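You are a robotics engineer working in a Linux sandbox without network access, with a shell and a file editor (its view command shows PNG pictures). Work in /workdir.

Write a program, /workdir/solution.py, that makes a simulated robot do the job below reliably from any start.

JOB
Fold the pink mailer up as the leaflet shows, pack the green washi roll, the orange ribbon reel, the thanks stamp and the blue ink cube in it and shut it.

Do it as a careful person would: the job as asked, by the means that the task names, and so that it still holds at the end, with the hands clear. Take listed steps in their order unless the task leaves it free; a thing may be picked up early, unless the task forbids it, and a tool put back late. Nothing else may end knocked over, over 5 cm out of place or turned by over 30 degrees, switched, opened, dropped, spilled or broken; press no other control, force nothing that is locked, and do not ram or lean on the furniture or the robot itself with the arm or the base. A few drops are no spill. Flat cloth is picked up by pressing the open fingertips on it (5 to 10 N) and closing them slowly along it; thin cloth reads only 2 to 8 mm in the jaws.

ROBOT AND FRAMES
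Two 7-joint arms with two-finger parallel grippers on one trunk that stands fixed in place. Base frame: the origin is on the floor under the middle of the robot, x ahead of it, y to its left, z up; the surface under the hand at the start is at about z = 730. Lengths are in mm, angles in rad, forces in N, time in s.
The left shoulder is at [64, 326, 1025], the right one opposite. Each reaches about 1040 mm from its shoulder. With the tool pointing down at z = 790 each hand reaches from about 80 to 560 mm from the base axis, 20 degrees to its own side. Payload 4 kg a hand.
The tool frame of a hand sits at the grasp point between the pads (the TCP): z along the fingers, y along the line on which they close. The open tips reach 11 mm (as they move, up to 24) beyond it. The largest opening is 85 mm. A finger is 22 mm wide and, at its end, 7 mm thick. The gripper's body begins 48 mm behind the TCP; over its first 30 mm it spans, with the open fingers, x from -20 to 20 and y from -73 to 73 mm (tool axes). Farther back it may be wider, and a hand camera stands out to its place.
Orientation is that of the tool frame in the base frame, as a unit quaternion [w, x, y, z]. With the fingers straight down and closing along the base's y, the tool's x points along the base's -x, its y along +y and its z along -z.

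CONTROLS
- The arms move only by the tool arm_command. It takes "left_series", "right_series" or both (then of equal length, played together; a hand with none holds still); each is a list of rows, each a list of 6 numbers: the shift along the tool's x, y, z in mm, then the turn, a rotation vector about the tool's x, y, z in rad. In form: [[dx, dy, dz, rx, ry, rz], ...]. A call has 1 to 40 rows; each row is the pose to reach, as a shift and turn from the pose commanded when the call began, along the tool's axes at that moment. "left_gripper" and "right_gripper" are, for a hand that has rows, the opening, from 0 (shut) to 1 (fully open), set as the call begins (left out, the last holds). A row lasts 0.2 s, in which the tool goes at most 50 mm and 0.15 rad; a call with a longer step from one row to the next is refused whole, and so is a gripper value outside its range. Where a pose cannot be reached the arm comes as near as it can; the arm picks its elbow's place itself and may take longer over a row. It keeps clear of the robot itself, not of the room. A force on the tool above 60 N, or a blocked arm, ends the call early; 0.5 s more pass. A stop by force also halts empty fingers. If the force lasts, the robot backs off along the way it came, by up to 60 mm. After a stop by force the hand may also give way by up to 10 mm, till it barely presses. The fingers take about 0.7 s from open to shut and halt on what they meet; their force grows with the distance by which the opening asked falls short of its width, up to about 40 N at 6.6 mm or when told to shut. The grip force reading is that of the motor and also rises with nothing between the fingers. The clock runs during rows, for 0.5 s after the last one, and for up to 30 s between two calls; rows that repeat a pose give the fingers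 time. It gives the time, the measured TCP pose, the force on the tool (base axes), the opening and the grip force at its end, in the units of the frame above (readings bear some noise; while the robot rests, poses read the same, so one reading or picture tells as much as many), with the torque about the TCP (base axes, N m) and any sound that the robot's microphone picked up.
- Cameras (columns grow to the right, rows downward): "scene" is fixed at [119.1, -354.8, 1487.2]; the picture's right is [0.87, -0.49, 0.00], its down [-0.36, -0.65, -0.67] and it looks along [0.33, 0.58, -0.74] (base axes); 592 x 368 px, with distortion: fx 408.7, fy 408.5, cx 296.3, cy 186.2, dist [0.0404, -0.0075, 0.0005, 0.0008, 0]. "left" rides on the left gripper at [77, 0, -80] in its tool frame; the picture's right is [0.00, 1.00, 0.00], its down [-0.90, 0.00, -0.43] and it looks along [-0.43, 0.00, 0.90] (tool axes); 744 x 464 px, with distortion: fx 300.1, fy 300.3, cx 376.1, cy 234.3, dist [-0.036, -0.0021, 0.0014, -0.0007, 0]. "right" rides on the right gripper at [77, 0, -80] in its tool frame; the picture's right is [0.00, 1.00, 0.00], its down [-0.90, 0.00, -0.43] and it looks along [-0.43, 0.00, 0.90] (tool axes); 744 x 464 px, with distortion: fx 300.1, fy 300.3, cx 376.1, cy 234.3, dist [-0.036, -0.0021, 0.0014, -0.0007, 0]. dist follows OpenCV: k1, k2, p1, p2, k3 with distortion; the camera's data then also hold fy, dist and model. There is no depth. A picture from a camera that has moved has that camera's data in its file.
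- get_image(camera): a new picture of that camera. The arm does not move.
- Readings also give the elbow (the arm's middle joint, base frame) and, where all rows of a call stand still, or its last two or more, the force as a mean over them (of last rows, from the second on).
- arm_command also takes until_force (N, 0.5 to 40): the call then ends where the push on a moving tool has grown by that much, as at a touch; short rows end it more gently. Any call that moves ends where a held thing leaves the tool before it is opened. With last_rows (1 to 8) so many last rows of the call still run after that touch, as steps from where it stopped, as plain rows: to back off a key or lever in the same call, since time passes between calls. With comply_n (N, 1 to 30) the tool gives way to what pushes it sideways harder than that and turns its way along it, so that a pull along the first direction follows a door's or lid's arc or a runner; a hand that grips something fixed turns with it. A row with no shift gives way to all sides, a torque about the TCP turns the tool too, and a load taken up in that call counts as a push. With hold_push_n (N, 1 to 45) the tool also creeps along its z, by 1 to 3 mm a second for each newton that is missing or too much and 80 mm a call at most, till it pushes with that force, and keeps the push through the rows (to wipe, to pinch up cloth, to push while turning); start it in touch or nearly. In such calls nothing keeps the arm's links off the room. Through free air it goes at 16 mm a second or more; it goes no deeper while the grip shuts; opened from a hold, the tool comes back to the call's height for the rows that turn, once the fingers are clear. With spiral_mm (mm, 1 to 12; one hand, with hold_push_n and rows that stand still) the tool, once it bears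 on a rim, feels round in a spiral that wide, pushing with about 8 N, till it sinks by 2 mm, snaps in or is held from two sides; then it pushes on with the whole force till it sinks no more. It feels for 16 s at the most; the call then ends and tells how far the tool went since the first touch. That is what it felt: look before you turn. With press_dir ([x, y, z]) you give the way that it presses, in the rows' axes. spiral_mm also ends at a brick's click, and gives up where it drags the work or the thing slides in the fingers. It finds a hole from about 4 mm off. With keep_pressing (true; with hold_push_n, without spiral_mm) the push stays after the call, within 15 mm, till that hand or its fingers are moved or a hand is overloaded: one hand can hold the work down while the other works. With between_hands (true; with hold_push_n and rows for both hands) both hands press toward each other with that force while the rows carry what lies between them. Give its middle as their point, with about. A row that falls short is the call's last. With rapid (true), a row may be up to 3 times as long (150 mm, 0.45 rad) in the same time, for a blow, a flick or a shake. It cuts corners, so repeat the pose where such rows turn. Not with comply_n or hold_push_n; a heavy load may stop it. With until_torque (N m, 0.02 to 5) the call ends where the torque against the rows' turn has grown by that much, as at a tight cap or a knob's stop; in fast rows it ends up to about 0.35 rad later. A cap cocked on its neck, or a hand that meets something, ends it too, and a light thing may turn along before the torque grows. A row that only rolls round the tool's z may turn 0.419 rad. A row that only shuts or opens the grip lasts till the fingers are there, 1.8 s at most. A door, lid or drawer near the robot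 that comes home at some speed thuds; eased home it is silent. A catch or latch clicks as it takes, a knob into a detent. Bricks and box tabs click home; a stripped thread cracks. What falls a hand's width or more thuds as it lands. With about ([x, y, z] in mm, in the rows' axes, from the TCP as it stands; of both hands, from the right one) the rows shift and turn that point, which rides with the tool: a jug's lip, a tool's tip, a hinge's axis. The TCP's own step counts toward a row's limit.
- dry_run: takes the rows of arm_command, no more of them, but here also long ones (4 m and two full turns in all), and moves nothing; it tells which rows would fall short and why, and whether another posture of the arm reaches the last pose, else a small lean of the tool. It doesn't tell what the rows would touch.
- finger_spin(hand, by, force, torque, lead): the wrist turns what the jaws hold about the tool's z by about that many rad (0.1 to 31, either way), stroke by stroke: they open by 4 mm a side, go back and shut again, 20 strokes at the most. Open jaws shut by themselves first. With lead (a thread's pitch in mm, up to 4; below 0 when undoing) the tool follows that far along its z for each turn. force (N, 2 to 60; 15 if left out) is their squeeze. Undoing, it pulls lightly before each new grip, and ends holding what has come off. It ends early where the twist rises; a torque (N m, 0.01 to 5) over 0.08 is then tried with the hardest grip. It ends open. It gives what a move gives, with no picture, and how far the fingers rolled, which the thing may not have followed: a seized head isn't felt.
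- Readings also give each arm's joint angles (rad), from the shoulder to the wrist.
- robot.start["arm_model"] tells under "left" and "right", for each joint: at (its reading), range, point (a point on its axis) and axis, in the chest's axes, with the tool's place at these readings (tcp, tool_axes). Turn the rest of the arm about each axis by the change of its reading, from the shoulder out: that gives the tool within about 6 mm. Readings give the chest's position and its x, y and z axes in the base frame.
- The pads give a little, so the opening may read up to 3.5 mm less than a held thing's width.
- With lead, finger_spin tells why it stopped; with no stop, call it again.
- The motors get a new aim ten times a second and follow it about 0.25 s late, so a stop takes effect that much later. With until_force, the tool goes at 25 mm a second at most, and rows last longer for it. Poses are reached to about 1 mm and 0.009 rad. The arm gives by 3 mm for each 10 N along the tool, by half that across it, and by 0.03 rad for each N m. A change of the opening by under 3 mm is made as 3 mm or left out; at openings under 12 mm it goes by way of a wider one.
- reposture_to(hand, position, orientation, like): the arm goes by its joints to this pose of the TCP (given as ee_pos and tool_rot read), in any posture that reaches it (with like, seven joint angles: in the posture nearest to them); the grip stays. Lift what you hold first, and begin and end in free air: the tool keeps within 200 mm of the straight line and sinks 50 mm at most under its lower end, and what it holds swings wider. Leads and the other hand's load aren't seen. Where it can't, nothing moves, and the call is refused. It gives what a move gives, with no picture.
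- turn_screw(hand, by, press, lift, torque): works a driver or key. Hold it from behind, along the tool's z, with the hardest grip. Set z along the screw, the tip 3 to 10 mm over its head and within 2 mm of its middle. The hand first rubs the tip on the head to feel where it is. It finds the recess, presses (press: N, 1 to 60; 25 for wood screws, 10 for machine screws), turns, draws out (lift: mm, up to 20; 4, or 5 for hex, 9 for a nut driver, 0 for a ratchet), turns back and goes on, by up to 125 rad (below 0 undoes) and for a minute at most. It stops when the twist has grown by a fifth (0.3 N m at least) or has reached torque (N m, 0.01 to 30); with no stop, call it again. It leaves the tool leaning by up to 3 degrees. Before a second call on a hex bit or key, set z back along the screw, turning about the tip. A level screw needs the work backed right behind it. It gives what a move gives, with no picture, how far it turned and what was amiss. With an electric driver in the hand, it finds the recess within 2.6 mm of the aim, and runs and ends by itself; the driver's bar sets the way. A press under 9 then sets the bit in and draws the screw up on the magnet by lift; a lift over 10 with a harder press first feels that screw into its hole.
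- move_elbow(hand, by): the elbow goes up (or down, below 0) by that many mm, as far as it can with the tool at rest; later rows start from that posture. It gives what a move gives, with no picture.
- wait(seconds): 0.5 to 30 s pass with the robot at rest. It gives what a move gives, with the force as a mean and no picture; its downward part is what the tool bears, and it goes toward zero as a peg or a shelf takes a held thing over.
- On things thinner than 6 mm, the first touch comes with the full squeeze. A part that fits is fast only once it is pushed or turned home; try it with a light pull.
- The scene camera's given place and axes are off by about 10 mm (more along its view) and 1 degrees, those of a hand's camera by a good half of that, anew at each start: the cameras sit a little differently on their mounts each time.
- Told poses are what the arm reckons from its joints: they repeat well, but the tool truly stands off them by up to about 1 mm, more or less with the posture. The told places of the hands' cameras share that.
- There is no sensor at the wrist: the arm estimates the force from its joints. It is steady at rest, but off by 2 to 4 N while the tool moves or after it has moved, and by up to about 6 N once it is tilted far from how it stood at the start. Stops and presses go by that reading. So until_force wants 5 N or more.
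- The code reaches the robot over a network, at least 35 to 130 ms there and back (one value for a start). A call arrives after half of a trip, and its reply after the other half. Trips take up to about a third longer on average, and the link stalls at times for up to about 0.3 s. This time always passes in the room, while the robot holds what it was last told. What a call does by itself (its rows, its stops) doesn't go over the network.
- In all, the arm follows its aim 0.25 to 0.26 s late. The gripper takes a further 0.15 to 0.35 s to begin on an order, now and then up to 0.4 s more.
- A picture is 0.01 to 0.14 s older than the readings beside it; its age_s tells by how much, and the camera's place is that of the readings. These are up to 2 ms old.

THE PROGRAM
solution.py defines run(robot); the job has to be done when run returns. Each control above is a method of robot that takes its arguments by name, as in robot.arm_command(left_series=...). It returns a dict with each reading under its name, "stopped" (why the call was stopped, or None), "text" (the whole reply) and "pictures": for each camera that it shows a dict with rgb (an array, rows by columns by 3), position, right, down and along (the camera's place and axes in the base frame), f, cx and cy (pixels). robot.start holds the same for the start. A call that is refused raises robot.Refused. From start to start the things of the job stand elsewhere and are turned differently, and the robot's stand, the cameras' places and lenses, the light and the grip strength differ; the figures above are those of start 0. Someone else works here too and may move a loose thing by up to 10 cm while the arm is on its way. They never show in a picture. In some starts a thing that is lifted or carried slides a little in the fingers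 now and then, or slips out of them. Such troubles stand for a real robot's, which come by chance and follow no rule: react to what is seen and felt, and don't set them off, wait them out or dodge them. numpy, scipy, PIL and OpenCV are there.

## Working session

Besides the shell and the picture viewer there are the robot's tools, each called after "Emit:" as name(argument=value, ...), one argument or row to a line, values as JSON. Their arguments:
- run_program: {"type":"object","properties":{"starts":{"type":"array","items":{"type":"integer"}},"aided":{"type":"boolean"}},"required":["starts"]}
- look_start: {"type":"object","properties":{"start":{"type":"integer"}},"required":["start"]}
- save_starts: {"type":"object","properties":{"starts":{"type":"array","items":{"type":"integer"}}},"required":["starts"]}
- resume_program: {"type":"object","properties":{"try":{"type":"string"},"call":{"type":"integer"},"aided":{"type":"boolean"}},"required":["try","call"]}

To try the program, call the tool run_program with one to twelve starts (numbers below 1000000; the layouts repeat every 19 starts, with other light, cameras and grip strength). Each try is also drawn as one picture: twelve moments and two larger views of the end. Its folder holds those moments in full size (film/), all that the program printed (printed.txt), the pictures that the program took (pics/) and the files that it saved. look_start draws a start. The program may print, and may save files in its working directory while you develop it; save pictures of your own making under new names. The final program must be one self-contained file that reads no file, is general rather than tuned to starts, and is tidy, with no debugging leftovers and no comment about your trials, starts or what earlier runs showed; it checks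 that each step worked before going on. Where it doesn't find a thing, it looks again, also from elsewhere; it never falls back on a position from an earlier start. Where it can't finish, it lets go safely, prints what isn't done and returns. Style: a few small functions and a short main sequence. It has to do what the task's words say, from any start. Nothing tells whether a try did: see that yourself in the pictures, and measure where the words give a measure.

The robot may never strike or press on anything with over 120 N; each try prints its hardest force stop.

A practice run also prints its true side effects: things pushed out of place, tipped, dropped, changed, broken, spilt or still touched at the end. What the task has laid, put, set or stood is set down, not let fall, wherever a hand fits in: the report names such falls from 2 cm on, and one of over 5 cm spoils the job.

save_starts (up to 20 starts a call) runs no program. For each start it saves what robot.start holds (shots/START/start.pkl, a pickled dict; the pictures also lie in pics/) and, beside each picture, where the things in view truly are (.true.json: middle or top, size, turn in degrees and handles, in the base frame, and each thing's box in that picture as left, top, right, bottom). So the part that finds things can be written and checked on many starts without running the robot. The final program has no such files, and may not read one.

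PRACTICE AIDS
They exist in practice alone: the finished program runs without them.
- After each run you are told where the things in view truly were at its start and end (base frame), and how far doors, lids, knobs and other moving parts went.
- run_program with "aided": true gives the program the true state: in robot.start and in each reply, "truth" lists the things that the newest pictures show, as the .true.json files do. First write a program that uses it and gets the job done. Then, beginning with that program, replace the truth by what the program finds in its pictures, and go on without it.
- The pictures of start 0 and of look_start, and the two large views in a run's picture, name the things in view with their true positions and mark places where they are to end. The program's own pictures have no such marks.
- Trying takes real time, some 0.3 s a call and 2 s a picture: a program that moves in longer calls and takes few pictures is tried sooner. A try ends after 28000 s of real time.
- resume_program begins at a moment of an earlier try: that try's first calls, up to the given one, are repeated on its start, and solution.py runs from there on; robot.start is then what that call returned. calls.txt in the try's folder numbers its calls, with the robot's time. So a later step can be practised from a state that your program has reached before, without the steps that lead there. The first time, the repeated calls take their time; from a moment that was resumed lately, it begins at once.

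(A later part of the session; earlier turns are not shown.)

```bash
cd /workdir && cat src/e_fold.py
```

```text
# ---------------------------------------------------------------- folding the tray of the box

def front_holding_pose(box):
    return Frame(*box((8, -10, 0), 0)[:2], min(box.yaw, 0))((0, 0, 10), 30, (10, 28))


def survey(job):
    """Finds the flat blank, and how the cameras sit on the hands, from pictures all round it."""
    job.left.unfold(np.array([450, 330, 980, 45, 0, 0.0]), [0, .4, 0, 1.5, 0, 1.3, 1.0])
    job.right.unfold(np.array([420, -150, 980, 120, 0, 0.0]), [0, .4, 0, 1.5, 0, 1.3, 1.5])
    job.moved_to(Frame(430, (200, 80, 300, 150)[job.attempt]))
    views, place = [], {'x': 30, 'y': 30, 'yaw': 10}
    for tour in (lambda: (job.lookout(1, 250), job.lookout(-1, 250)),
                 lambda: (np.r_[job.box((110, 80, 170), 0)[:3], 10, 0, 15], job.lookout(-1, 130)),
                 lambda: (raised(front_holding_pose(job.box), 130), job.box((-142, -30, 120), 90, (8, -15)))):
        for hand, pose in zip(job.hands.values(), tour()):
            hand.go(pose, jaws=0)
        views += [hand.view() for hand in job.hands.values()]
        search(job.state, views[-2:], place)
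        if not (250 < job.state['x'] < 620 and -50 < job.state['y'] < 420):
            return False
    mounts = dict(zip(mount('left') + mount('right'), [5, 5, 5, .6, .6, .6] * 2))
    for _ in range(2):
        agreeing = refine(job.state, views, {**place, **mounts}, {**job.state, **dict.fromkeys(mounts, 0)})
    job.found_at = job.state['x']
    return min(agreeing) >= 25


def lift_edge(hand, box, crease, out, width, now, heading, aside, push, arcs):
    """Presses the fingertips against a flat panel's edge and carries it up by friction. Returns whether they kept to it.

    out leads from the crease to that edge. Each arc is its first and last angle and that of the push.
    """
    def tips(a, far=0, high=0):
        point = crease + (width * cos(a) + far) * out + (width * sin(a) + high + 11 * sin(aside)) * Z
        return box.touch(point, -out, heading, -8 * out[:2] - (0, aside))

    now = max(now - 5, 0)
    hand.go(raised(tips(now, 9), 110), jaws=0)
    hand.go(*[tips(now, *way) for way in ((9, 30), (9, 15), (9, 3), (9, -1.5), (5, -1.5), (0, -1.5), (-4, -1.5), (-8, -1.5), (-8, -4))])
    hand.go(still=5, hold_push_n=push, press_dir=box.turn @ -out)
    start = tips(now, 0, -4)
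    for first, last, slant in arcs:
        if last > now and np.linalg.norm(hand.pose()[:3] - start[:3]) < 12 + first / 4:
            arc = [tips(a) for a in range(first, last + 1, 3) if a >= now]
            hand.aim, start = start, arc[-1]
            hand.go(*arc, hold_push_n=push, press_dir=box.turn @ (-out * cos(slant) - Z * sin(slant)))
    return np.linalg.norm(hand.pose()[:3] - start[:3]) < 35


def hold_for_front(job):
    """Holds the base down, braced against a push from the front, and makes sure that the blank still lies where it was seen."""
    hand, pose, ahead = job.left, front_holding_pose(job.box), job.box.turn @ X
    if not hand.holds_down(pose):
        hand.hold_down(pose, 28, back=0)
        hand.go(shifted(hand.aim, (hand.read('ft_force') @ ahead - 10) / 1.6 * ahead), step=3, still=3,
                hold_push_n=42, keep_pressing=True, press_dir=-Z)
        job.look()
        if not hand.holds_down(front_holding_pose(job.box)):
            raise Blocked('the blank has moved')


def lift_front(job):
    hold_for_front(job)
    box, hand = job.box, job.right
    kept = lift_edge(hand, box, np.array([-64, -30, 0]), -X, 62.5, job.state['front'], 90, 15, 21, [(0, 57, 20)])
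    hand.go(shifted(hand.aim, box.turn @ (-8, 0, 12)), shifted(hand.aim, box.turn @ (-70, 0, 30)), step=20)
    if not kept:
        job.withdraw()
    job.look({'front': 29 if kept else 3})
    return job.state['front'] > 15


def crease_front(job):
    if job.state['front'] < 15 and not lift_front(job):
        return False
    hold_for_front(job)
    box, now = job.box, job.state['front']

    def tips(u, z):
        return box.touch((u, -45, max(z, 6)), X, 90, (-5, -20))

    job.right.go(tips(-82 - 62.5 * cos(now), 80), tips(-80 - 62.5 * cos(now), 62.5 * sin(now) - 20),
                 *[tips(-66 - 62.5 * cos(a), 62.5 * sin(a) - 20) for a in np.arange(now, 91, 7)],
                 *[tips(-63 - 42 * cos(a), 42 * sin(a)) for a in range(100, 131, 10)], jaws=0)
    job.right.go(tips(-60, 45), tips(-100, 45), tips(-120, 110))
    job.look({'front': 67})
    return job.state['front'] > 50


def front_grip(box, z=20.5, u=-64):
    return box((u, -45, z), 90, (0, -30))


def lift_back(job):
    """Draws the blank to the working place, holds the back wall down and swings the base up like a book's cover."""
    box, u, left, right = job.box, -64 - 35 * cos(job.state['front']), job.left, job.right
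    place, final = Frame(max(job.found_at - 85, 350), 305), Frame(410, 305)
    left.rise()
    left.go(place((118, -10, 190), 0, (25, 25)))
    right.go(front_grip(box, 95, u), front_grip(box, 20, u), jaws=60)
    right.pinch(1.5, 6)
    right.go(front_grip(Frame(*place.origin[:2], box.yaw)), front_grip(place), step=20, turn=4)
    job.moved_to(place)
    right.pinch(1.5, 6)
    left.hold_down(place((116, -10, 10), 0, (20, 25)), 28)

    def swung(a):
        return shifted(place.tilted(front_grip(place), -64, 0, a * .22), [128 - 128 * cos(a), 0, 128 * sin(a)])

    right.go(*[swung(a) for a in (*range(10, 91, 10), 80, 68, 56, 44)])
    left.go(shifted(left.aim, 25 * Z), place((140, 120, 110), 0, (15, 30)), place((120, 200, 200), 30, (10, 30)))
    right.go(*[swung(a) for a in (33, 22, 11, 0)], front_grip(final))
    right.go(jaws=60, still=2)
    right.rise()
    job.moved_to(final)
    job.look({'back': 35, 'front': 64}, slack=8)
    return job.state['back'] > 15


def crease_back(job):
    """Swings the lid over by its far edge, which bends the back wall well past upright."""
    box, now = job.box, job.state['back']

    def tips(a, behind=0, above=0):
        lean, far = (np.interp(a, [30, 90], [-8, 0]), 15), np.interp(a, [90, 150], [222, 150])
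        u, z = (244 * cos(a) + 2, 244 * sin(a) - 25) if a <= 90 else (far * cos(a) + 2 * sin(a), far * sin(a) - 2 * cos(a))
        return box.touch((64 + u + behind, -20, z + above), -X, 180, lean)

    job.right.hold_down(box((0, -200, 12), 90, (0, -28), width=60), jaws=60)
    job.left.go(box((120, 170, 290), 150, (0, 20)), tips(now, -70, 90), tips(now, 24, 55), tips(now, 24), jaws=0)
    job.left.go(*[tips(a) for a in (*np.arange(now, 91, 9), 99, 108, 117, 126, 135, 144)])
    job.left.go(*[tips(a) for a in (135, 126, 114, 102, 90, 80, 70)], tips(70, 15, 80), box((120, 170, 290), 180, (0, 20)), job.lookout(1))
    job.look({'back': 62, 'lid': 8})
    return job.state['back'] > 50


def hold_base(job, side):
    """Has the hand of this side hold the base down, and the other one stand by."""
    pose = job.box((5, 14 * side, 10), 180, (-10, 22 * side))
    if not job.hands[side].holds_down(pose):
        job.stand_by(-side)
        job.hands[side].hold_down(pose)
        job.look()


def fold_ear(job, side, end):
    """Sweeps an ear in from behind. end is -1 for the front wall and 1 for the back wall."""
    hold_base(job, -side)
    box, hand, name = job.box, job.hands[side], f"{HAND[side]}_{'back' if end > 0 else 'front'}_ear"

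    def tips(a):
        along, push = np.array([-end * sin(a), side * cos(a), 0]), np.array([-end * cos(a), -side * sin(a), 0])
        lean = (np.interp(a, [20, 80, 140], [0, -10, -16]) * (end > 0), side * np.interp(a, [20, 130], [46 if end > 0 else 25, 20]))
        return box.touch(np.array([end * 64, side * 95, 28]) + 44 * along - 1.5 * push, push, 180, lean)

    behind = shifted(tips(0), box.turn @ (end * 45, 0, 0))
    hand.go(shifted(behind, box.turn @ (0, side * (70 if end > 0 else 20), 60)), behind, *[tips(a) for a in range(-15, 151, 15)], jaws=0)
    hand.go(tips(120), tips(90), tips(60), box((end * 10, side * 190, 100), 180, (0, side * 30)), job.lookout(side))
    job.look({name: 72})
    return job.state[name] > 45


def lift_inner(job, side):
    hold_base(job, -side)
    box, hand, name = job.box, job.hands[side], HAND[side] + '_inner'
    lift_edge(hand, box, np.array([0, side * 165, 0]), side * Y, 65, job.state[name], 180, 0, 12, [(0, 45, 20), (48, 84, 65), (87, 120, 100)])
    hand.go(shifted(hand.aim, 25 * Z), box((0, side * 235, 85), 180), job.lookout(side))
    job.look({name: 72})
    return 50 < job.state[name] < 100


def lift_outer(job, side):
    """Pinches the raised inner wall and lifts the outer wall by it."""
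    hold_base(job, -side)
    box, hand, name, now = job.box, job.hands[side], HAND[side], job.state[HAND[side] + '_inner']

    def grip(outer, inner, far=38):
        v, z = 98 + 70 * cos(outer) + far * cos(outer + inner), 1.5 + 70 * sin(outer) + far * sin(outer + inner)
        return box((0, side * v, z), 180, (0, side * (90 - outer - inner)))

    hand.go(grip(0, now, 100), grip(0, now), jaws=43)
    hand.pinch(1.5, 6)
    hand.go(*[grip(a, np.interp(a, [0, 30], [now, 55])) for a in range(5, 51, 5)], *[grip(a, 60) for a in (42, 34, 24)])
    hand.go(jaws=43, still=2)
    hand.go(grip(24, 60, 90), job.lookout(side))
    job.look({name + '_outer': 22, name + '_inner': 59})
    return job.state[name + '_outer'] > 12


def astride(box, side, v, z, lean, width, u=0, pitch=0):
    """The pose of jaws across a side wall whose outer fingertip is at v, z."""
    return box((u, side * (v - width / 2 * cos(lean)), z + width / 2 * sin(lean)), 180, (0, side * lean), width, pitch)


def behind_outer(angle, far=52):
    """v and z of a point on the outer face of the outer wall."""
    return 98 + far * cos(angle) + 2 * sin(angle), far * sin(angle) - 2 * cos(angle)


def crease_outer(job, side):
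    """Gets a finger under the outer wall and pushes it upright."""
    box, hand, name = job.box, job.hands[side], HAND[side] + '_outer'

    def under(a):
        return astride(box, side, *behind_outer(a, np.interp(a, [20, 50], [59, 52])), np.interp(a, [20, 50], [58, 50]), 85)

    if job.state[name] < 35:
        hand.go(*[astride(box, side, v, z, lean, 85) for v, z, lean in ((235, 100, 35), (225, 45, 50), (190, 15, 58))], jaws=85)
        hand.go(under(15), step=15)
        hand.go(*[under(a) for a in (20, *range(26, 99, 8), 80, 60, 48)])
    hand.go(astride(box, side, *behind_outer(48, 130), 50, 85))
    hand.go(astride(box, side, *behind_outer(48, 115), 50, 44), jaws=44, still=2)
    job.state[name] = 45


def catch_wall(job, side):
    """Takes both plies of the side wall between the open jaws."""
    job.hands[side].go(*[astride(job.box, side, *behind_outer(a, far), 50, 44, 20, 10)
                         for a, far in ((36, 110), (34, 75), (42, 58), (55, 54), (75, 54))], step=15)


def wall_grip(box, side, z):
    """Jaws across the doubled wall, leaning so that the gripper's body bears on its ridge."""
    return astride(box, side, 100, z, 0, 10, 22, 37)


def is_locked(job, side):
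    """Whether a side wall's tabs have clicked home. Each wall has two, and the right one comes first."""
    name, heard = HAND[side], job.clicks > side + 1
    if heard:
        job.state.update({name + '_outer': 90, name + '_top': 86, name + '_inner': 94, name + '_front_ear': 90, name + '_back_ear': 90,
                          'front': 90, 'back': 89})
    return heard


def press_tabs(job, side):
    """Bears on the wall's ridge harder and harder, rolling inward so that the inner fingertip guides the tabs into their slots."""
    box, hand, outward = job.box, job.hands[side], job.box.turn @ (side * Y)
    hand.go(wall_grip(box, side, 24), jaws=9, still=2)
    idle = hand.read('ft_force')
    hand.go(wall_grip(box, side, 11), step=5)
    for count in range(14):
        felt = hand.read('ft_force') - idle
        if felt[2] > (35 if is_locked(job, side) else 46):
            break
        hand.go(hand.aim + np.r_[np.clip(felt @ outward / 2.5 + .4, -3, 3) * outward - 3 * Z, 0, -outward[:2] * (count < 6)], step=4)
    hand.go(wall_grip(box, side, 19), step=8)


def snap_wall(job, side):
    """Rolls the inner wall over, squeezes it to the outer wall and presses it home."""
    box, hand, name = job.box, job.hands[side], HAND[side]
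    rolled = [astride(box, side, 100, z, lean, 44, 22, pitch) for z, lean, pitch in ((42, 35, 18), (36, 25, 24), (32, 15, 30), (28, 0, 37))]
    if hand.go(astride(box, side, *behind_outer(90), 50, 44, 20, 12), *rolled, step=12, turn=5, until_force=30):
        raise Blocked('the inner wall has not rolled over')
    for jaws in (32, 22, 14):
        hand.go(astride(box, side, 100, 27, 0, jaws, 22, 37), jaws=jaws, still=1)
    for _ in range(3):
        if not is_locked(job, side):
            hand.pinch(7, 14, wall_grip(box, side, 27))
            press_tabs(job, side)
    hand.go(jaws=22 if is_locked(job, side) else 70, still=2)
    hand.go(*[astride(box, side, 99.5, z, 0, 10, u, pitch) for z, u, pitch in ((30, 8, 25), (85, -5, 10))], job.lookout(side))
    if not is_locked(job, side):
        job.state.update({name + '_outer': 48, name + '_top': 15, name + '_inner': 80})


def lock_right(job):
    """Locks the right wall while the left hand squeezes the left ears together, which sets the front and back upright."""
    def on_ears(v, z, width):
        return job.box((0, v, z), -90, (-2, 6), width)

    if not is_locked(job, -1):
        hold_base(job, 1)
        crease_outer(job, -1)
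        job.left.rise(125)
        job.left.go(job.box((-70, 110, 135), 110), job.box((-70, 110, 135), -50), on_ears(112, 130, 85))
        job.left.go(on_ears(112, 80, 85), jaws=85, still=2)
        job.left.go(on_ears(110, 62, 85), step=6)
        catch_wall(job, -1)
        for v, z, jaws in ((106, 58, 72), (101, 54, 58), (97, 49, 44), (93, 43, 32)):
            job.left.go(on_ears(v, z, jaws), jaws=jaws, still=2)
        snap_wall(job, -1)
    job.stand_by(1)
    job.look({'left_front_ear': 80, 'left_back_ear': 76} if is_locked(job, -1) else {'front': 72, 'back': 70, 'right_outer': 48})
    return is_locked(job, -1)


def side_grip(box, side, z=36):
    return box((-15 - .36 * z, side * 95, z), 180, (-20, 0))


def grip_side(job, side):
    """Holds the box by a finished side wall."""
    box, hand = job.box, job.hands[side]
    if np.linalg.norm(hand.pose()[:3] - side_grip(box, side)[:3]) > 15:
        hand.go(box((-50, side * 190, 130), 180, (-12, side * 15)), side_grip(box, side, 95), side_grip(box, side), jaws=34)
        hand.pinch(7, 14)


def leave_side(job, side):
    hand = job.hands[side]
    if hand.aim[2] < TABLE + 60:
        hand.go(jaws=30)
        hand.go(side_grip(job.box, side, 95), job.box((-50, side * 190, 140), 180, (-12, side * 20)), job.lookout(side))


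def draw_box(job, place):
    grip_side(job, -1)
    job.right.go(side_grip(place, -1), step=30)
    job.moved_to(place)
    job.stand_by(1)
    job.look()


def lock_left(job):
    if not is_locked(job, 1):
        draw_box(job, Frame(492, 290))
        crease_outer(job, 1)
        catch_wall(job, 1)
        snap_wall(job, 1)
    return is_locked(job, 1)
```

```bash
cd /workdir && cat src/f_pack.py src/g_shut.py src/h_run.py src/z_dev.py mk.py
```

```text
# ---------------------------------------------------------------- packing

def bring_near(job):
    """Draws the box to where the right hand reaches all of it."""
    draw_box(job, Frame(465, 200))
    leave_side(job, -1)
    job.look()
    return abs(job.state['yaw']) < 10


def seek(job, thing):
    """Looks down on the table from one place after another until the thing is seen."""
    for x, y in ((400, -150), (400, -300), (500, -60), (330, 0), (400, 130)):
        job.right.go(Frame(x, y)((0, 0, 270), 180, pitch=-15), jaws=85)
        place = find_thing(thing, job.right.view(), job.state, (x + 20, y), (210, 260))
        if place is not None:
            return place
    return None


def grasp_pose(thing, place):
    """The grasp that is nearest to the heading in the box, among those that the right arm reaches with ease."""
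    turns = place[2] + np.arange(-360, 361, thing.repeat) if thing.repeat else np.arange(-120, 181, 30)
    poses = [Frame(*place[:2], turn - 180)((0, -thing.offset, 10), 180, width=thing.grip, pitch=thing.pitch)
             for turn in turns if -130 <= turn <= 208]
    return min(poses, key=lambda pose: abs(pose[3] - 180)
               + 10 * max(abs(np.linalg.norm(pose[:3] - 333 * axes(pose)[:, 2] - RIGHT_SHOULDER) - 470) - 195, 0))


def is_elsewhere(job, thing, spot, play):
    """Whether a new picture shows the thing off this spot."""
    place = find_thing(thing, job.right.view(), job.state, spot[:2], 44)
    return place is not None and np.linalg.norm(place[:2] - spot[:2]) > play


def has_hold(hand, thing):
    return abs(hand.read('gripper_width') - thing.grip + 1) < 5


def pick_up(job, thing):
    """Finds the thing, looks again from close above it and between the open jaws, and grasps it."""
    hand, place = job.right, seek(job, thing)
    if place is not None:
        hand.go(raised(grasp_pose(thing, place), 110), jaws=thing.opening)
        place = find_thing(thing, hand.view(), job.state, place[:2], 20)
    if place is None:
        return False
    pose = grasp_pose(thing, place)
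    touched = hand.go(raised(pose, 45), pose, step=5, until_force=8)
    if (not touched or hand.aim[2] < pose[2] + 4) and not is_elsewhere(job, thing, place, 18):
        hand.go(jaws=thing.grip - 8, still=3)
        if has_hold(hand, thing):
            hand.taken_from = hand.aim
            return True
        hand.go(jaws=thing.opening, still=2)
    hand.rise()
    return False


def pack(job, thing):
    """Carries a thing low over the table to the box, lifts it over the wall and sets it down in its place."""
    hand, box, (u, v) = job.right, job.box, thing.slot
    gate = box((-35, -165, 46), 180, pitch=thing.pitch)
    if not pick_up(job, thing):
        return False
    hand.go(raised(hand.aim, 46), gate)
    if has_hold(hand, thing):
        hand.go(raised(gate, 80), raised(gate, 88), box((-30, v - thing.offset, 88), 180, pitch=thing.pitch))
    if not has_hold(hand, thing):
        hand.taken_from = None
        hand.rise(140)
        return False
    if not hand.lower(box((u, v - thing.offset, 9), 180, width=thing.grip, pitch=thing.pitch)):
        raise Blocked('something is in the way')
    hand.let_go()
    hand.go(box((-60, -30, 130), 180), jaws=85)
    astray = is_elsewhere(job, thing, box.origin + box.turn @ (u, v, 0), 11)
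    hand.go(raised(gate, 130))
    return not astray


def pack_all(job):
    """Packs the things. One that cannot be had at once waits until the others have made room."""
    for thing in list(job.unpacked):
        if pack(job, thing):
            job.unpacked.remove(thing)
    return not job.unpacked


# ---------------------------------------------------------------- shutting the lid

def on_lid(state, far, lean=None):
    """u and z of the lid's mid-plane at this distance from its crease."""
    lean = lid_lean(state) if lean is None else lean
    return np.array([64 + 63 * cos(state['back']) - far * sin(lean), 1.5 + 63 * sin(state['back']) + far * cos(lean)])


def lid_lean(state):
    return state['back'] + state['lid'] - 90


def crease_wing(job, side):
    """Sweeps a wing in front of the lid and pinches it flat against it, so that it springs back to a right angle."""
    grip_side(job, -side)
    leave_side(job, side)
    box, hand, name, crease = job.box, job.hands[side], HAND[side] + '_wing', on_lid(job.state, 40)[0]

    def jaws_at(u, v, width):
        """u and v place the inner corner of the front finger, from the wing's crease."""
        return box((crease + u + width / 2, side * (v + 8), 98), 90 * side, (0, side * 50), width)

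    hand.go(jaws_at(-60, 180, 44), jaws_at(25, 175, 44), jaws_at(25, 125, 44), jaws=44)
    hand.go(*[jaws_at(8 * cos(a) - 40 * sin(a), 89 + 40 * cos(a), 44) for a in range(0, 91, 15)], step=15)
    hand.go(jaws_at(-38, 70, 44), step=10)
    hand.go(jaws_at(-33, 50, 40), jaws=40, step=10)
    for jaws in (30, 20, 10, 0):
        hand.go(jaws_at(4 - max(jaws, 6), 50, max(jaws, 6)), jaws=jaws, still=2)
    for jaws in (20, 44, 78):
        hand.go(jaws_at(6 - jaws, 50, jaws), jaws=jaws, still=2)
    hand.go(jaws_at(-72, 160, 78), job.lookout(1) if side > 0 else side_lookout(box))
    job.look({name: 92})
    return job.state[name] > 75


def side_lookout(box):
    """A lookout for the right hand with its camera turned to the right."""
    return box((-60, -170, 230), -110, (-5, -25))


def crease_tuck(job):
    """Pinches the tuck flap from the side and twists it forward."""
    grip_side(job, 1)
    leave_side(job, -1)
    box, hand, (u, z), lean = job.box, job.right, on_lid(job.state, 125), lid_lean(job.state)

    def grip(a, back=0):
        return box.tilted(box((u, -48 - back * sin(62), z + 26 + back * cos(62)), -90, (0, -62)), u, z, -lean - a)

    now = job.state['tuck']
    hand.go(box((-30, -170, 270), -90, (0, -30)), grip(now, 80), grip(now), jaws=51)
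    hand.pinch(1.5, 6)
    hand.go(*[grip(a) for a in (*np.linspace(now, 105, 12), *np.linspace(95, 55, 5))])
    hand.go(jaws=34)
    hand.go(grip(55, 70), side_lookout(box))
    job.look({'tuck': 53, 'lid': 8})
    return job.state['tuck'] > 35


def tuck_in(job):
    """Squeezes lid and tuck flap into a V between the open jaws and carries the flap in behind the front wall."""
    leave_side(job, 1)
    box, left, right, lean = job.box, job.left, job.right, lid_lean(job.state)

    def backstop(behind, z):
        return box((75 + behind, 10, z), 0, (0, 32), 60, 30)

    def straddle(point, tilt, finger, jaws=37):
        """The pose with the inner corner of the front (1) or rear (-1) fingertip at the point."""
        return box.tilted(box((point[0], 0, point[1]), -90, (0, -36), jaws, corner=(11, finger * jaws / 2)), *point, tilt)

    def at_tuck(lid, tuck, far, tilt):
        along, out = np.array([-sin(lid + tuck), cos(lid + tuck)]), np.array([cos(lid + tuck), sin(lid + tuck)])
        return straddle(on_lid(job.state, 125, lid) + far * along + 1.5 * (out - [cos(lid), sin(lid)]), tilt - lid, 1)

    def at_lid(lid, far, tilt, jaws=37):
        return straddle(on_lid(job.state, far, lid) + 1.5 * np.array([cos(lid), sin(lid)]), tilt, -1, jaws)

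    left.go(box((-20, 220, 150), 150, (0, 20)), box((110, 220, 110), 20, (20, 10)), backstop(30, 56), backstop(8, 34), backstop(0, 34), jaws=60)
    right.go(box((-10, -170, 260), -90, (0, -36)), at_tuck(lean, 20, 70, 8), at_tuck(lean, 35, 42, 8), jaws=37)
    right.go(*[at_tuck(lean, *way) for way in ((50, 41, 8), (65, 39, 8), (80, 37, 11), (95, 36, 20), (110, 36, 29), (124, 36, 36))], step=15)
    right.go(*[at_tuck(a, 124, 36, 36) for a in np.linspace(lean + 3, 69, 16)], step=15)
    right.go(at_lid(73, 94, -24), at_lid(80, 103, -10), step=15)
    right.go(at_lid(80, 103, -10), at_lid(80, 103, -5, 57), jaws=57, step=6, still=1)
    right.go(at_lid(90, 103, -5, 57), step=5, until_force=12)
    right.go(shifted(right.aim, 40 * Z), box((-80, -40, 170), -90, (0, -36)), side_lookout(box))
    left.go(backstop(20, 56), backstop(20, 146), box((100, 200, 190), 30, (10, 20)), job.lookout(1))
    job.state.update(x=box.origin[0] - 12, tuck=90, left_wing=94, right_wing=94)
    job.look({'lid': 88}, slack=10)
    return job.state['lid'] > 68


def press_lid(job):
    """Presses the lid's front edge home."""
    box, hand = job.box, job.right

    def tips(z):
        return box((-45, 0, z), -110, (0, -15))

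    hand.go(tips(140), tips(100), jaws=0)
    hand.go(tips(58), step=4, until_force=12)
    home = hand.pose()[2] < TABLE + 72
    hand.go(tips(110), side_lookout(box))
    job.look({'lid': 90})
    return home and job.state['lid'] > 81


# ---------------------------------------------------------------- the job

STEPS = [('find the blank', survey),
         ('lift the front wall', lift_front),
         ('fold the front wall', crease_front),
         ('lift the back wall', lift_back),
         ('fold the back wall', crease_back),
         *[(f'fold a {HAND[side]} ear', fold_ear, side, end) for side in (-1, 1) for end in (-1, 1)],
         *[(f'{what} the {HAND[side]} wall', step, side) for side in (1, -1) for what, step in (('bend', lift_inner), ('lift', lift_outer))],
         ('lock the right wall', lock_right),
         ('lock the left wall', lock_left),
         ('bring the box near', bring_near),
         ('pack the things', pack_all),
         ('fold the left wing', crease_wing, 1),
         ('fold the tuck flap', crease_tuck),
         ('fold the right wing', crease_wing, -1),
         ('tuck the flap in', tuck_in),
         ('press the lid shut', press_lid)]


def run(robot):
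    job = Job(robot)
    for number, (_, *step) in enumerate(STEPS):
        if not job.manage(*step):
            job.withdraw()
            print('Not done:', '; '.join(what for what, *_ in STEPS[number:]))
            print('Not packed:', ', '.join(thing.name for thing in job.unpacked) or 'nothing')
            return
    print('The mailer is folded, packed and shut.')


# ================================================================ DEV OVERLAY (not part of the final program)
import pickle, traceback, time as _time
np.set_printoptions(precision=1, suppress=True, linewidth=200)
_log = open('log.txt', 'w')
def LOG(*a): _log.write(' '.join(str(x) for x in a) + '\n'); _log.flush()
TN = {'front wall': 'front', 'back wall': 'back', 'lid': 'lid', 'tuck flap': 'tuck'}
for _s in HANDS:
    TN.update({f'{_s} front ear': f'{_s}_front_ear', f'{_s} back ear': f'{_s}_back_ear', f'{_s} outer wall': f'{_s}_outer', f'{_s} wall top': f'{_s}_top', f'{_s} inner wall': f'{_s}_inner', f'{_s} lid wing': f'{_s}_wing'})
def SHORT(k):
    p = k.split('_')
    return {'front': 'F', 'back': 'B'}.get(k, k) if len(p) == 1 else p[0][0].upper() + (p[1][0].upper() + 'e' if len(p) == 3 else p[1][0])
class Spy:
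    def __init__(s, robot): s.r = robot; s.Refused = robot.Refused; s.start = robot.start; s.n = RESUME['call'] if RESUME else 0; s.T = {}; s.things = {}; s.prev = {}; s.fresh = set(); s.take(robot.start); s.pics = []
    def take(s, r):
        s.fresh = set()
        for t in r.get('truth', []):
            n = t['name'].replace('pink mailer ', '')
            if n == 'pink mailer': s.T.update(x=t['centre'][0], y=t['centre'][1], yaw=(t['yaw'] + 90 + 180) % 360 - 180, z=t['centre'][2], tilt=t['tilt'])
            elif n in TN: s.T[TN[n]] = t['now']; s.fresh.add(TN[n])
            else: s.things[n] = t
    def __getattr__(s, name):
        def call(**kw):
            s.n += 1
            try: r = getattr(s.r, name)(**kw)
            except s.Refused as e: LOG('REFUSED', name, e); raise
            s.take(r); return r
        return call
_f = lambda v: ','.join(f'{x:.0f}' for x in v)
def changes(job):
    s = job.robot; out = ''
    if 'x' in s.T: out += f"| box({_f(job.box.local(np.array([s.T['x'], s.T['y'], s.T['z']])))}) y{s.T['yaw'] - job.state['yaw']:.0f}" + (f" t{s.T['tilt']}" if s.T['tilt'] else '') + ' '
    for k in TN.values():
        if k in s.T and abs(s.T[k] - s.prev.get(k, 0)) > 1.5: out += f'{SHORT(k)}={s.T[k]:.0f} '; s.prev[k] = s.T[k]
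    for th in THINGS:
        t = s.things.get(th.name)
        if t and np.linalg.norm(np.subtract(t['centre'], s.prev.get(th.name, t['centre']))) > 2: out += f"{th.name.split()[-1]}({_f(job.box.local(np.array(t['centre'], float)))};{t['yaw']:.0f},t{t['tilt']}) "; s.prev[th.name] = t['centre']
        if t: s.prev.setdefault(th.name, t['centre'])
    return out
_send = Hand.send
def send(self, rows, options):
    job = self.job; want = rows[-1]
    try: return _send(self, rows, options)
    finally:
        r = job.reading; B = job.box; q = self.pose()
        extra = [l for l in r['text'].split('\n') if not l.startswith(('left_', 'right_', 'chest', 'clock', 'stops so far')) and 'joints allow' not in l]
        LOG(f"  {job.robot.n} t{r['clock']:.0f} {self.name[0]}({_f(B.local(q[:3]))};{q[3]:.0f}) e({_f((q[:3] - want[:3]) @ B.turn)}) F({_f(self.read('ft_force') @ B.turn)})"
            + (f" H({_f(o.read('ft_force') @ B.turn)})" if (o := job.hands[-self.side]).read('ft_force')[2] > 12 else '') + (f" w{self.read('gripper_width'):.0f}" if self.read('gripper_width') > 1.5 else ''), changes(job), *[('!! ' + x.replace('the commanded pose is now the measured one', 'cmd=meas')) for x in extra])
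Hand.send = send
_view = Hand.view
def view(self):
    v = _view(self); s = self.job.robot
    v.rec = dict(hand=self.name, picture={**v.picture, 'rgb': cv2.imencode('.png', v.picture['rgb'])[1]}, call=s.n, fresh=set(s.fresh),
                 reading={k: x for k, x in self.job.reading.items() if k.startswith(('left_', 'right_'))})
    s.pics.append(v.rec); return v
Hand.view = view
def keep(job, kind, **d):
    s = job.robot; pickle.dump(dict(kind=kind, tag=job.tag, views=s.pics, after=dict(job.state), truth=dict(s.T), things=dict(s.things), **d), open(f'look_{s.n:03d}.pkl', 'wb')); s.pics = []
def judge(job, named, got):
    s = job.robot; st = job.state; T = s.T
    out = f"LOOK {s.n} n={got} at({st['x']:.1f},{st['y']:.1f},{st['yaw']:.1f}) " + ' '.join(f'{SHORT(k)}={st[k]:.0f}' for k in named)
    if 'x' in T:
        out += f" err({st['x'] - T['x']:.1f},{st['y'] - T['y']:.1f},{st['yaw'] - T['yaw']:.1f}) " + ' '.join(f'{SHORT(k)}{st[k] - T[k]:+.0f}' for k in TN.values() if k in T and any(k in p['fresh'] for p in job.recs) and abs(st[k] - T[k]) > (4 if k in named else 8))
        if FIX:
            if np.hypot(st['x'] - T['x'], st['y'] - T['y']) > 3.5 or abs(st['yaw'] - T['yaw']) > 2: st.update({k: float(T[k]) for k in ('x', 'y', 'yaw')}); out += ' FIXED-POSE'
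            for k in TN.values():
                if k in T and abs(st[k] - T[k]) > (8 if k in named else 15) and any(k in p['fresh'] for p in job.recs): st[k] = float(T[k]); out += ' FIXED-' + SHORT(k)
    LOG(out)
_refine = refine; AGREE = [0]
def refine(*a): AGREE[0] = _refine(*a); return AGREE[0]
_look = Job.look
def look(self, expected=(), slack=4):
    before = dict(self.state)
    try: _look(self, expected, slack)
    finally: self.recs = self.robot.pics; keep(self, 'look', before=before, expected=dict(expected), slack=slack); judge(self, dict(expected), AGREE[0])
Job.look = look
_find = find_thing
def find_thing(thing, v, state, middle, reach):
    p = _find(thing, v, state, middle, reach); t = JOB.robot.things.get(thing.name)
    keep(JOB, 'thing', name=thing.name, middle=middle, reach=reach, found=p)
    LOG(f'FIND {JOB.robot.n}', thing.name, p, ('err ' + _f([p[0] - t['centre'][0], p[1] - t['centre'][1], ((p[2] - t['yaw'] + 45) % 90 - 45) * (thing.repeat > 0)])) if t and p is not None else '')
    return p
def run(robot):
    global JOB
    job = JOB = Job(Spy(robot)); first = 0; t0 = _time.time()
    if RESUME:
        first = RESUME['step']; job.state = RESUME['state']; job.robot.T = {**RESUME['truth'], **job.robot.T}; job.reading = {**RESUME['reading'], **{k: v for k, v in robot.start.items() if k != 'text'}, 'text': ''}
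        for h, a, u in zip(job.hands.values(), RESUME['aims'], RESUME['unsure']): h.aim, h.unsure = np.array(a), u
    marks = open('marks.txt', 'w')
    for number, (what, step, *details) in enumerate(STEPS):
        if number < first or number in SKIP: continue
        if number > LAST: break
        job.tag = what
        marks.write(repr(dict(step=number, what=what, call=job.robot.n, state={k: float(v) for k, v in job.state.items()}, truth=job.robot.T, aims=[h.aim.tolist() for h in job.hands.values()], unsure=[bool(h.unsure) for h in job.hands.values()],
                              reading={k: np.array(v).tolist() for k, v in job.reading.items() if k.startswith(('left_', 'right_', 'clock'))})) + '\n'); marks.flush()
        tries = [0]
        def wrapped(job, *d):
            tries[0] += 1
            if tries[0] > TRIES: raise SystemExit
            LOG(f"STEP {number} {what} try {tries[0]} t={job.reading['clock']:.0f} real={_time.time() - t0:.0f}")
            try: ok = step(job, *d)
            except Blocked as e: LOG('BLOCKED', e); raise
            if step is survey: job.recs = job.robot.pics; keep(job, 'survey'); LOG('mounts', np.array([job.state[k] for k in mount('left') + mount('right')])); judge(job, {}, ok)
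            if not ok: LOG('FAILED', what)
            return ok
        try: ok = job.manage(wrapped, *details)
        except SystemExit: ok = False
        except Exception: LOG(traceback.format_exc()); print('CRASH', what); return
        if tries[0] > 1: print(f'{number} {what}: {tries[0]} tries')
        if not ok: LOG('GAVE UP', what); print('GAVE UP', what); return
    LOG(f"END t={job.reading['clock']:.0f} real={_time.time() - t0:.0f}"); print('END')
_init = Job.__init__
def init(self, robot): _init(self, robot); self.found_at = 420
Job.__init__ = init
#!/usr/bin/env python
"""mk.py final | dev [fix=1] [tries=2] [last=99] [skip=1,2] [resume=RUN:STEP] [extra=file]"""
import sys, glob
o = dict(a.split('=') for a in sys.argv[2:])
s = ''.join(open(f).read() for f in sorted(glob.glob('/workdir/src/[a-y]_*.py')))
if sys.argv[1] == 'dev':
    res = None
    if 'resume' in o:
        r, k = o['resume'].split(':'); d = glob.glob(f'/workdir/runs/{r}*')[0]
        res = [m for m in map(eval, open(d + '/marks.txt')) if m['step'] == int(k)][0]; print(d, 'call', res['call'], res['what'])
    s += f"\nFIX, TRIES, LAST, SKIP, RESUME = {o.get('fix', 1)}, {o.get('tries', 2)}, {o.get('last', 99)}, [{o.get('skip', '')}], {res!r}\n" + open('/workdir/src/z_dev.py').read()
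    if 'extra' in o: s += open(o['extra']).read()
compile(s, 'solution.py', 'exec'); open('/workdir/solution.py', 'w').write(s); print(len(s.split('\n')), 'lines')
```

```bash
cd /workdir && cat src/a_geom.py src/b_see.py src/c_things.py
```

```text
"""Folds the pink mailer, packs the four things in it and shuts it.

Lengths are in mm, angles in degrees. The mailer's own frame has u toward the lid, v to the left
and z up from the table. A hand's pose is [x, y, z of the shut fingertips, heading of its camera,
lean toward x, lean toward y].
"""
import re
from contextlib import suppress

import cv2
import numpy as np
from scipy.optimize import minimize
from scipy.spatial.transform import Rotation

X, Y, Z = np.eye(3)
TABLE = 730.0
TIP = 24.0
HAND = {1: 'left', -1: 'right'}
HANDS = ('left', 'right')
RIGHT_SHOULDER = np.array([64, -326, 1025])


class Blocked(Exception):
    """A hand has not got where it was sent, or has lost its hold."""


# ---------------------------------------------------------------- geometry

def sin(deg):
    return np.sin(np.radians(deg))


def cos(deg):
    return np.cos(np.radians(deg))


def rot(axis, deg=1.0):
    return cv2.Rodrigues(np.asarray(axis, float) * np.radians(deg))[0]


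def axes(pose):
    return rot([-pose[5], pose[4], 0]) @ rot(Z, pose[3] - 180) @ np.diag([-1.0, 1, -1])


def tool_axes(reading, hand):
    return Rotation.from_quat(np.roll(reading[hand + '_tool_rot'], -1)).as_matrix()


def tcp(pose):
    return pose[:3] - TIP * axes(pose)[:, 2]


def pose_of(point, tool, near):
    """The pose with this TCP and these tool axes whose heading is nearest to near."""
    up = -tool[:, 2]
    side = np.hypot(up[0], up[1])
    lean = up[:2] / max(side, 1e-9) * np.degrees(np.arctan2(side, up[2]))
    camera = rot([lean[1], -lean[0], 0]) @ tool[:, 0]
    heading = np.degrees(np.arctan2(camera[1], camera[0]))
    return np.r_[point + TIP * tool[:, 2], near + (heading - near + 180) % 360 - 180, lean]


def shortening(width):
    """How far the open fingertips stand back from their shut place."""
    return 57 - np.sqrt(57 ** 2 - (width / 2 - 5) ** 2) if width > 10 else 0.0


class Frame:
    """A place on the table. Called with a point in it, it gives a hand's pose."""

    def __init__(self, x, y, yaw=0.0):
        self.origin, self.yaw, self.turn = np.array([x, y, TABLE]), yaw, rot(Z, yaw)

    def __call__(self, point, heading, lean=(0, 0), width=0, pitch=0, corner=(0, 0)):
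        """pitch leans the hand toward its camera; corner picks the spot of the tips (tool x, y) that is placed."""
        place = self.origin + self.turn @ point
        tool = axes([0, 0, 0, heading + self.yaw, *(self.turn[:2, :2] @ lean)]) @ rot(Y, -pitch)
        return pose_of(place - tool @ [*corner, TIP - shortening(width)], tool, heading + self.yaw)

    def touch(self, point, push, heading, lean):
        """The pose in which the shut fingertips, pushing that way, just reach the point."""
        across, along, _ = np.abs(push @ axes([0, 0, 0, heading, *lean]))
        return self(point - push * (11 * across + 6.5 * along), heading, lean)

    def tilted(self, pose, u, z, deg):
        """The pose tilted toward the lid about the line along v through u, z."""
        turn, pivot = rot(self.turn @ Y, deg), self.origin + self.turn @ [u, 0, z]
        return pose_of(pivot + turn @ (tcp(pose) - pivot), turn @ axes(pose), pose[3])

    def local(self, point):
        return (point - self.origin) @ self.turn


def die_cut():
    """The blank's panels: name -> parent, a point on the crease, the crease's axis, outline."""
    def whole(half):
        return half + [(u, -v) for u, v in half[::-1]]

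    panels = {'base': (None, None, None, whole([(-64, 98), (64, 98)])),
              'front': ('base', (-64, 0), Y, whole([(-126.8, 95), (-64, 95)])),
              'back': ('base', (64, 0), -Y, whole([(64, 95), (127.5, 95)])),
              'lid': ('back', (127, 0), -Y, whole([(127, 88), (252, 88)])),
              'tuck': ('lid', (252, 0), -Y, whole([(252, 83), (291, 82.5), (302, 77), (308, 65)]))}
    ear = [(67, 95), (125, 95), (122.8, 130), (109, 155), (67, 155)]
    inner = whole([(168, 61), (229.5, 58), (229.5, 46), (232, 43), (232, 24), (229.5, 21)])
    wing = [(130.5, 87), (245.5, 87), (226.5, 141.5), (183, 141.5), (154, 124), (143, 114.5), (135.7, 105)]
    for s, side in HAND.items():
        for name, parent, crease, outline in (
                ('front_ear', 'front', 95, [(-u, v) for u, v in ear]),
                ('back_ear', 'back', 95, ear),
                ('outer', 'base', 98, [(-65.5, 98), (65.5, 98), (65.5, 161), (-65.5, 161)]),
                ('top', side + '_outer', 161, [(-61, 161), (61, 161), (61, 168), (-61, 168)]),
                ('inner', side + '_top', 168, [(u, v) for v, u in inner]),
                ('wing', 'lid', 87, wing)):
            panels[f'{side}_{name}'] = (parent, (0, s * crease), s * X, [(u, s * v) for u, v in outline])
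    return panels


PANELS = die_cut()


def placements(state):
    """Each panel's turn and shift in the base frame, for the mailer's place and crease angles."""
    placed = {'base': (rot(Z, state['yaw']), np.array([state['x'], state['y'], TABLE + 1.5]))}
    for name, (parent, point, axis, _) in list(PANELS.items())[1:]:
        (turn, shift), fold, crease = placed[parent], rot(axis, state[name]), np.r_[point, 0]
        placed[name] = turn @ fold, shift + turn @ (crease - fold @ crease)
    return placed


def edge_samples(outline):
    """Points along an outline and the outward normal at each."""
    corners = np.array(outline, float)
    way = np.sign(cv2.contourArea(corners.astype(np.float32), True))
    points, normals = [], []
    for a, b in zip(corners, np.roll(corners, -1, 0)):
        length = np.linalg.norm(b - a)
        for share in np.arange(3, length - 2, 5) / length:
            points.append([*(a + share * (b - a)), 0])
            normals.append(np.array([b[1] - a[1], a[0] - b[0], 0]) * way / length)
    return np.array(points), np.array(normals)


def rim(outline):
    """An outline with points put in between, so that it can bend in a picture."""
    corners = np.c_[outline, np.zeros(len(outline))]
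    return np.vstack([np.linspace(a, b, int(np.linalg.norm(b - a) / 15) + 1, endpoint=False)
                      for a, b in zip(corners, np.roll(corners, -1, 0))])


CORNERS = {name: rim(panel[3]) for name, panel in PANELS.items()}
EDGES = {name: edge_samples(panel[3]) for name, panel in PANELS.items()}


# ---------------------------------------------------------------- seeing the mailer

def mount(hand):
    """The names of the unknown shifts and turns of a hand's camera on its mount."""
    return [f'{hand}_mount_{i}' for i in range(6)]


def robot_balls(reading):
    """Balls (x, y, z, radius) that cover the grippers and forearms."""
    balls = []
    for hand in HANDS:
        tool = tool_axes(reading, hand)
        half, point = reading[hand + '_gripper_width'] / 2, np.array(reading[hand + '_ee_pos'])
        elbow = (reading[hand + '_elbow'] - point) @ tool
        chains = [[(0, s * (half + 4), 15 - shortening(2 * half), 14), (0, s * (half + 8), -15, 15), (0, s * (half + 20), -38, 17),
                   (0, s * 48, -76, 22)] for s in HAND]
        chains += [[(0, 0, -72, 28), (0, 0, -135, 54), (0, 0, -310, 54), (*elbow, 60)],
                   [(80, 0, -95, 36), (55, 35, -160, 36), (55, -35, -160, 36)]]
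        for chain in chains:
            for a, b in zip(chain, chain[1:]):
                balls += [np.r_[point + tool @ c[:3], c[3]] for c in np.linspace(a, b, 8)]
    return np.array(balls)


class View:
    """A picture from a hand's camera."""

    def __init__(self, hand, picture, reading, state):
        self.hand, self.picture = hand, picture
        self.rgb = cv2.GaussianBlur(picture['rgb'].astype(np.float32), (0, 0), 0.7)
        red, green, blue = self.rgb.transpose(2, 0, 1)
        self.magenta = (red + blue) / 2 - green
        redder, bluer = np.log((red + 12) / (green + 12)), np.log((blue + 12) / (green + 12))
        clipped = np.clip((np.minimum(red, blue) - 218) / 35, 0, 1)
        self.pink = np.minimum(np.minimum.reduce([(redder + bluer) / 2, redder + .05, bluer + .17]) + .13 * clipped, .22)
        position, turn = self.camera(state)
        rows, columns = np.mgrid[1.5:red.shape[0]:4, 1.5:red.shape[1]:4]
        rays = np.dstack([(columns - picture['cx']) / picture['f'], (rows - picture['cy']) / picture['fy']])
        rays = np.dstack([rays * (1 - picture['dist'][0] * np.sum(rays ** 2, 2, keepdims=True)), np.ones(rows.shape)])
        balls = robot_balls(reading)
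        centres = (balls[:, :3] - position) @ turn
        gap = np.sum(centres ** 2, 1) - balls[:, 3] ** 2
        hidden = rays @ centres[gap > 3000].T > np.linalg.norm(rays, axis=2, keepdims=True) * np.sqrt(gap[gap > 3000])
        self.free = cv2.resize(np.uint8(~hidden.any(2)), red.shape[::-1], interpolation=cv2.INTER_NEAREST)
        white = (bluer > -.02) & (green > np.mean(green))
        self.against = (np.clip((0.135 - self.pink) / 0.04, -1, 1 - .8 * white) * self.free)[::2, ::2].astype(np.float32)
        self.against *= min(np.linalg.norm(position - [state['x'], state['y'], TABLE]) / 300, 1) ** 2

    def camera(self, state):
        told = np.array([self.picture[k] for k in ('right', 'down', 'along')]).T
        error = np.array([state[k] + state.get((self, k), 0) for k in mount(self.hand)])
        return self.picture['position'] + told @ error[:3], told @ rot(error[3:])

    def project(self, points, state):
        position, turn = self.camera(state)
        seen = (points - position) @ turn
        x, y = (np.clip(seen[..., i] / np.maximum(seen[..., 2], 10), -2.2, 2.2) for i in (0, 1))
        c, r2 = self.picture, x * x + y * y
        k1, k2, p1, p2, _ = c['dist']
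        gain = 1 + k1 * np.minimum(r2, 3) + k2 * np.minimum(r2, 3) ** 2
        return np.stack([c['cx'] + c['f'] * (x * gain + 2 * p1 * x * y + p2 * (r2 + 2 * x * x)),
                         c['cy'] + c['fy'] * (y * gain + 2 * p2 * x * y + p1 * (r2 + 2 * y * y))], -1)

    def from_above(self, state, xs, ys, z):
        """The picture laid onto a level grid, and which of the grid's points it shows."""
        pixels = self.project(np.dstack([*np.meshgrid(xs, ys), np.full((len(ys), len(xs)), z)]), state).astype(np.float32)
        return (cv2.remap(self.rgb, pixels, None, cv2.INTER_LINEAR, borderMode=cv2.BORDER_REPLICATE),
                cv2.remap(self.free, pixels, None, cv2.INTER_NEAREST))

    def silhouette(self, state, placed, shrink=1):
        mask = np.zeros(self.free[::shrink, ::shrink].shape, np.uint8)
        corners = [CORNERS[name] @ turn.T + shift for name, (turn, shift) in placed.items()]
        drawn = np.round(self.project(np.vstack(corners), state) * 8 / shrink).astype(np.int32)
        for polygon in np.split(drawn, np.cumsum([len(c) for c in corners])[:-1]):
            cv2.fillPoly(mask, [polygon], 1, shift=3)
        return mask

    def edges(self, state, reach):
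        """Where the picture shows the silhouette's edges: panel -> points, pixels, the pixels' normals."""
        placed, found = placements(state), {}
        faces = {name: 1.5 * Z * np.sign((self.camera(state)[0] - shift) @ turn[:, 2]) for name, (turn, shift) in placed.items()}
        inside = self.silhouette(state, {name: (turn, shift + turn @ faces[name]) for name, (turn, shift) in placed.items()})
        inside = cv2.morphologyEx(inside, cv2.MORPH_CLOSE, np.ones((5, 5), np.uint8))
        offsets = np.arange(-reach - 3, reach + 3.1, 0.5)
        step = np.r_[np.ones(4), 0.5, 0, -0.5, -np.ones(4)] / 4.5
        for name, (turn, shift) in placed.items():
            points, normals = EDGES[name][0] + faces[name], EDGES[name][1]
            at, out, along = (self.project((points + d) @ turn.T + shift, state) for d in (0, normals, np.cross(normals, Z)))
            normal = (along - at)[:, ::-1] * [1, -1]
            normal *= (np.sign(np.sum(normal * (out - at), 1)) / (np.linalg.norm(normal, axis=1) + 1e-9))[:, None]
            lines = (at[:, None] + offsets[:, None] * normal[:, None]).astype(np.float32)
            covered, free, pink, magenta = (cv2.remap(m, lines, None, cv2.INTER_LINEAR)
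                                            for m in (inside, self.free, self.pink, self.magenta))
            drop, sharp = (cv2.filter2D(m, -1, step[None]) for m in (pink, magenta))
            best = np.argmax((np.minimum(drop, .15) * np.maximum(sharp, 0) ** .5 * (1 - .4 * (offsets / reach) ** 2))[:, 6:-6], 1) + 6
            rows = np.arange(len(best))
            weight = np.maximum(sharp - .6 * sharp[rows, best, None], 0) * (np.abs(offsets - offsets[best, None]) <= 2) + 1e-9
            good = (free.all(1) & ~covered[:, (offsets >= 1.5) & (offsets <= 6)].any(1) & covered[:, offsets == -3][:, 0].astype(bool)
                    & (drop[rows, best] > .04) & (pink[rows, best - 5] > .11))
            found[name] = points[good], (at + (weight @ offsets / weight.sum(1))[:, None] * normal)[good], normal[good]
        return found

    def misses(self, state, placed, found):
        points = np.vstack([found[name][0] @ turn.T + shift for name, (turn, shift) in placed.items()])
        pixels, normals = (np.vstack([found[name][i] for name in placed]) for i in (1, 2))
        return np.sum((self.project(points, state) - pixels) * normals, 1)


def search(state, views, spread):
    """Tries values for one unknown after the other and keeps those that best cover the pink in the pictures."""
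    expected, steps = dict(state), np.r_[0, 1.4 ** np.arange(15), -1.4 ** np.arange(15)]

    def cost(trial, name):
        placed = placements(trial)
        return (sum(cv2.sumElems(v.against * v.silhouette(trial, placed, 2))[0] for v in views)
                + 30 * np.log1p(((trial[name] - expected[name]) / spread[name]) ** 2))

    for _ in range(8):
        before = dict(state)
        for name in spread:
            values = state[name] + steps * (0.3 if name == 'yaw' else 1)
            values = [a for a in values if name not in PANELS or a == state[name] or -10 <= a <= (91 if name == 'lid' else 140)]
            state[name] = min(values, key=lambda a: cost({**state, name: a}, name))
        if state == before:
            break


def refine(state, views, spread, expected):
    """Fits the unknowns to the silhouette's edges. Returns how many edge points agree in each view.

    Each view is also given a little play of its own, since the arms know their poses only so well.
    """
    play = {(v, k): size for v in views for k, size in zip(mount(v.hand), (1.5, 1.5, 2, .25, .25, .25))}
    fit, expected, unknowns = {**state, **dict.fromkeys(play, 0)}, {**expected, **dict.fromkeys(play, 0)}, {**spread, **play}
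    scale = np.array(list(unknowns.values()), float)
    for reach in (9, 7, 5, 4, 3, 3):
        found = [v.edges(fit, reach) for v in views]

        def misses(trial):
            placed = placements(trial)
            return np.concatenate([v.misses(trial, placed, f) for v, f in zip(views, found)])

        slope = (np.array([misses({**fit, n: fit[n] + .02 * size}) for n, size in unknowns.items()]) - misses(fit)) / .02
        for _ in range(3):
            miss, off = misses(fit), np.array([fit[n] - expected[n] for n in unknowns]) / scale
            weighted, hold = slope * .5 / (1 + (miss / (reach / 3)) ** 2), 1 / (1 + (off / 2) ** 2)
            change = np.linalg.solve(weighted @ slope.T + np.diag(hold), -weighted @ miss - hold * off)
            fit.update({n: fit[n] + d for n, d in zip(unknowns, change * scale)})
    state.update({n: fit[n] for n in spread})
    return [int(np.sum(np.abs(v.misses(fit, placements(fit), f)) < 1.2)) for v, f in zip(views, found)]


# ---------------------------------------------------------------- seeing the things

class Thing:
    """A thing to pack: its top face, its contrast to the ground, its hue, how it is gripped and where it goes."""

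    def __init__(self, name, half, repeat, colour, hue, grip, offset, slot):
        self.name, self.half, self.repeat, self.colour, self.hue = name, np.array(half, float), repeat, np.float32(colour), np.float32(hue)
        self.grip, self.offset, self.slot = grip, offset, slot
        self.opening, self.pitch = grip + (11 if offset else 24), 18 if slot[0] > 0 else 0

    def depth(self, x, y, yaw):
        """How far points lie inside the top face's rim, and along which of its four sides."""
        a, b = x * cos(yaw) + y * sin(yaw), y * cos(yaw) - x * sin(yaw)
        along, across = self.half[0] - np.abs(a), self.half[1] - np.abs(b)
        side = np.where(along < across, a > 0, 2 + (b > 0))
        return (np.minimum(along, across) if self.repeat else self.half[0] - np.hypot(x, y)), side


THINGS = [Thing('thanks stamp', (25, 17), 180, (-.23, .69, 0), (1, 0, -1), 34, 0, (31, -34)),
          Thing('orange ribbon reel', (22.5, 22.5), 0, (.75, 0, -.75), (0, 1, -1), 50, 0, (31, 24)),
          Thing('blue ink cube', (20, 20), 90, (-.45, -.3, .75), (-1, 0, 1), 40, 0, (-29, -24)),
          Thing('green washi roll', (24, 24), 0, (-.6, 1.2, -.6), (0, 1, -1), 13, 17.5, (-27, 49))]


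def find_thing(thing, view, state, middle, reach):
    """The thing's x, y and turn within reach of the middle, or None."""
    xs, ys = (np.arange(c - r - 36, c + r + 36, 2.0) for c, r in zip(middle, np.broadcast_to(reach, 2)))
    rgb, shown = view.from_above(state, xs, ys, TABLE + 21.5)
    mark, hue = np.log(rgb + 12) @ thing.colour, np.log(rgb + 12) @ thing.hue
    x, y = np.mgrid[-34:35:2, -34:35:2][::-1]
    best = (0.12, None)
    for yaw in np.arange(0, thing.repeat or 1, 10):
        depth, side = thing.depth(x, y, yaw)

        def mean(values, where):
            return cv2.filter2D(values, -1, np.float32(where) / where.sum())

        score = np.min([mean(mark, (side == k) & (depth > 1) & (depth < 7)) - mean(mark, (side == k) & (depth < -1) & (depth > -7))
                        for k in range(4)], 0)
        score *= (mean(np.float32(shown), depth > -4) > .9) & (mean(hue, (depth > 1) & (depth < 7)) > 0)
        row, column = np.unravel_index(np.argmax(score[17:-17, 17:-17]), np.subtract(score.shape, 34))
        if score[row + 17, column + 17] > best[0]:
            best = score[row + 17, column + 17], (xs[column + 17], ys[row + 17], yaw)
    return best[1] and sharpen(thing, view, state, np.array(best[1]))


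def sharpen(thing, view, state, place):
    """Moves the outline of the thing's top face onto the edges in the picture."""
    steps = np.arange(-40, 40.1, 0.8)
    rgb, _ = view.from_above(state, place[0] + steps, place[1] + steps, TABLE + 21.5)
    slope = np.gradient(rgb @ thing.colour)[::-1]
    toward = view.camera(state)[0] - [*place[:2], TABLE]
    x, y = np.meshgrid(steps, steps)

    def fit(change):
        depth, _ = thing.depth(x - change[0], y - change[1], place[2] + change[2])
        inward = np.gradient(depth / 0.8)[::-1]
        facing = np.clip(1 + 3 * (inward[0] * toward[0] + inward[1] * toward[1]) / toward[2], .25, 1)
        return -np.sum(np.exp(-depth ** 2 / 3) * facing * (slope[0] * inward[0] + slope[1] * inward[1]))

    return place + minimize(fit, np.zeros(3), method='Nelder-Mead',
                            options={'initial_simplex': np.r_[[[0, 0, 0]], np.diag([2, 2, 5])], 'xatol': .1, 'fatol': 5}).x
```

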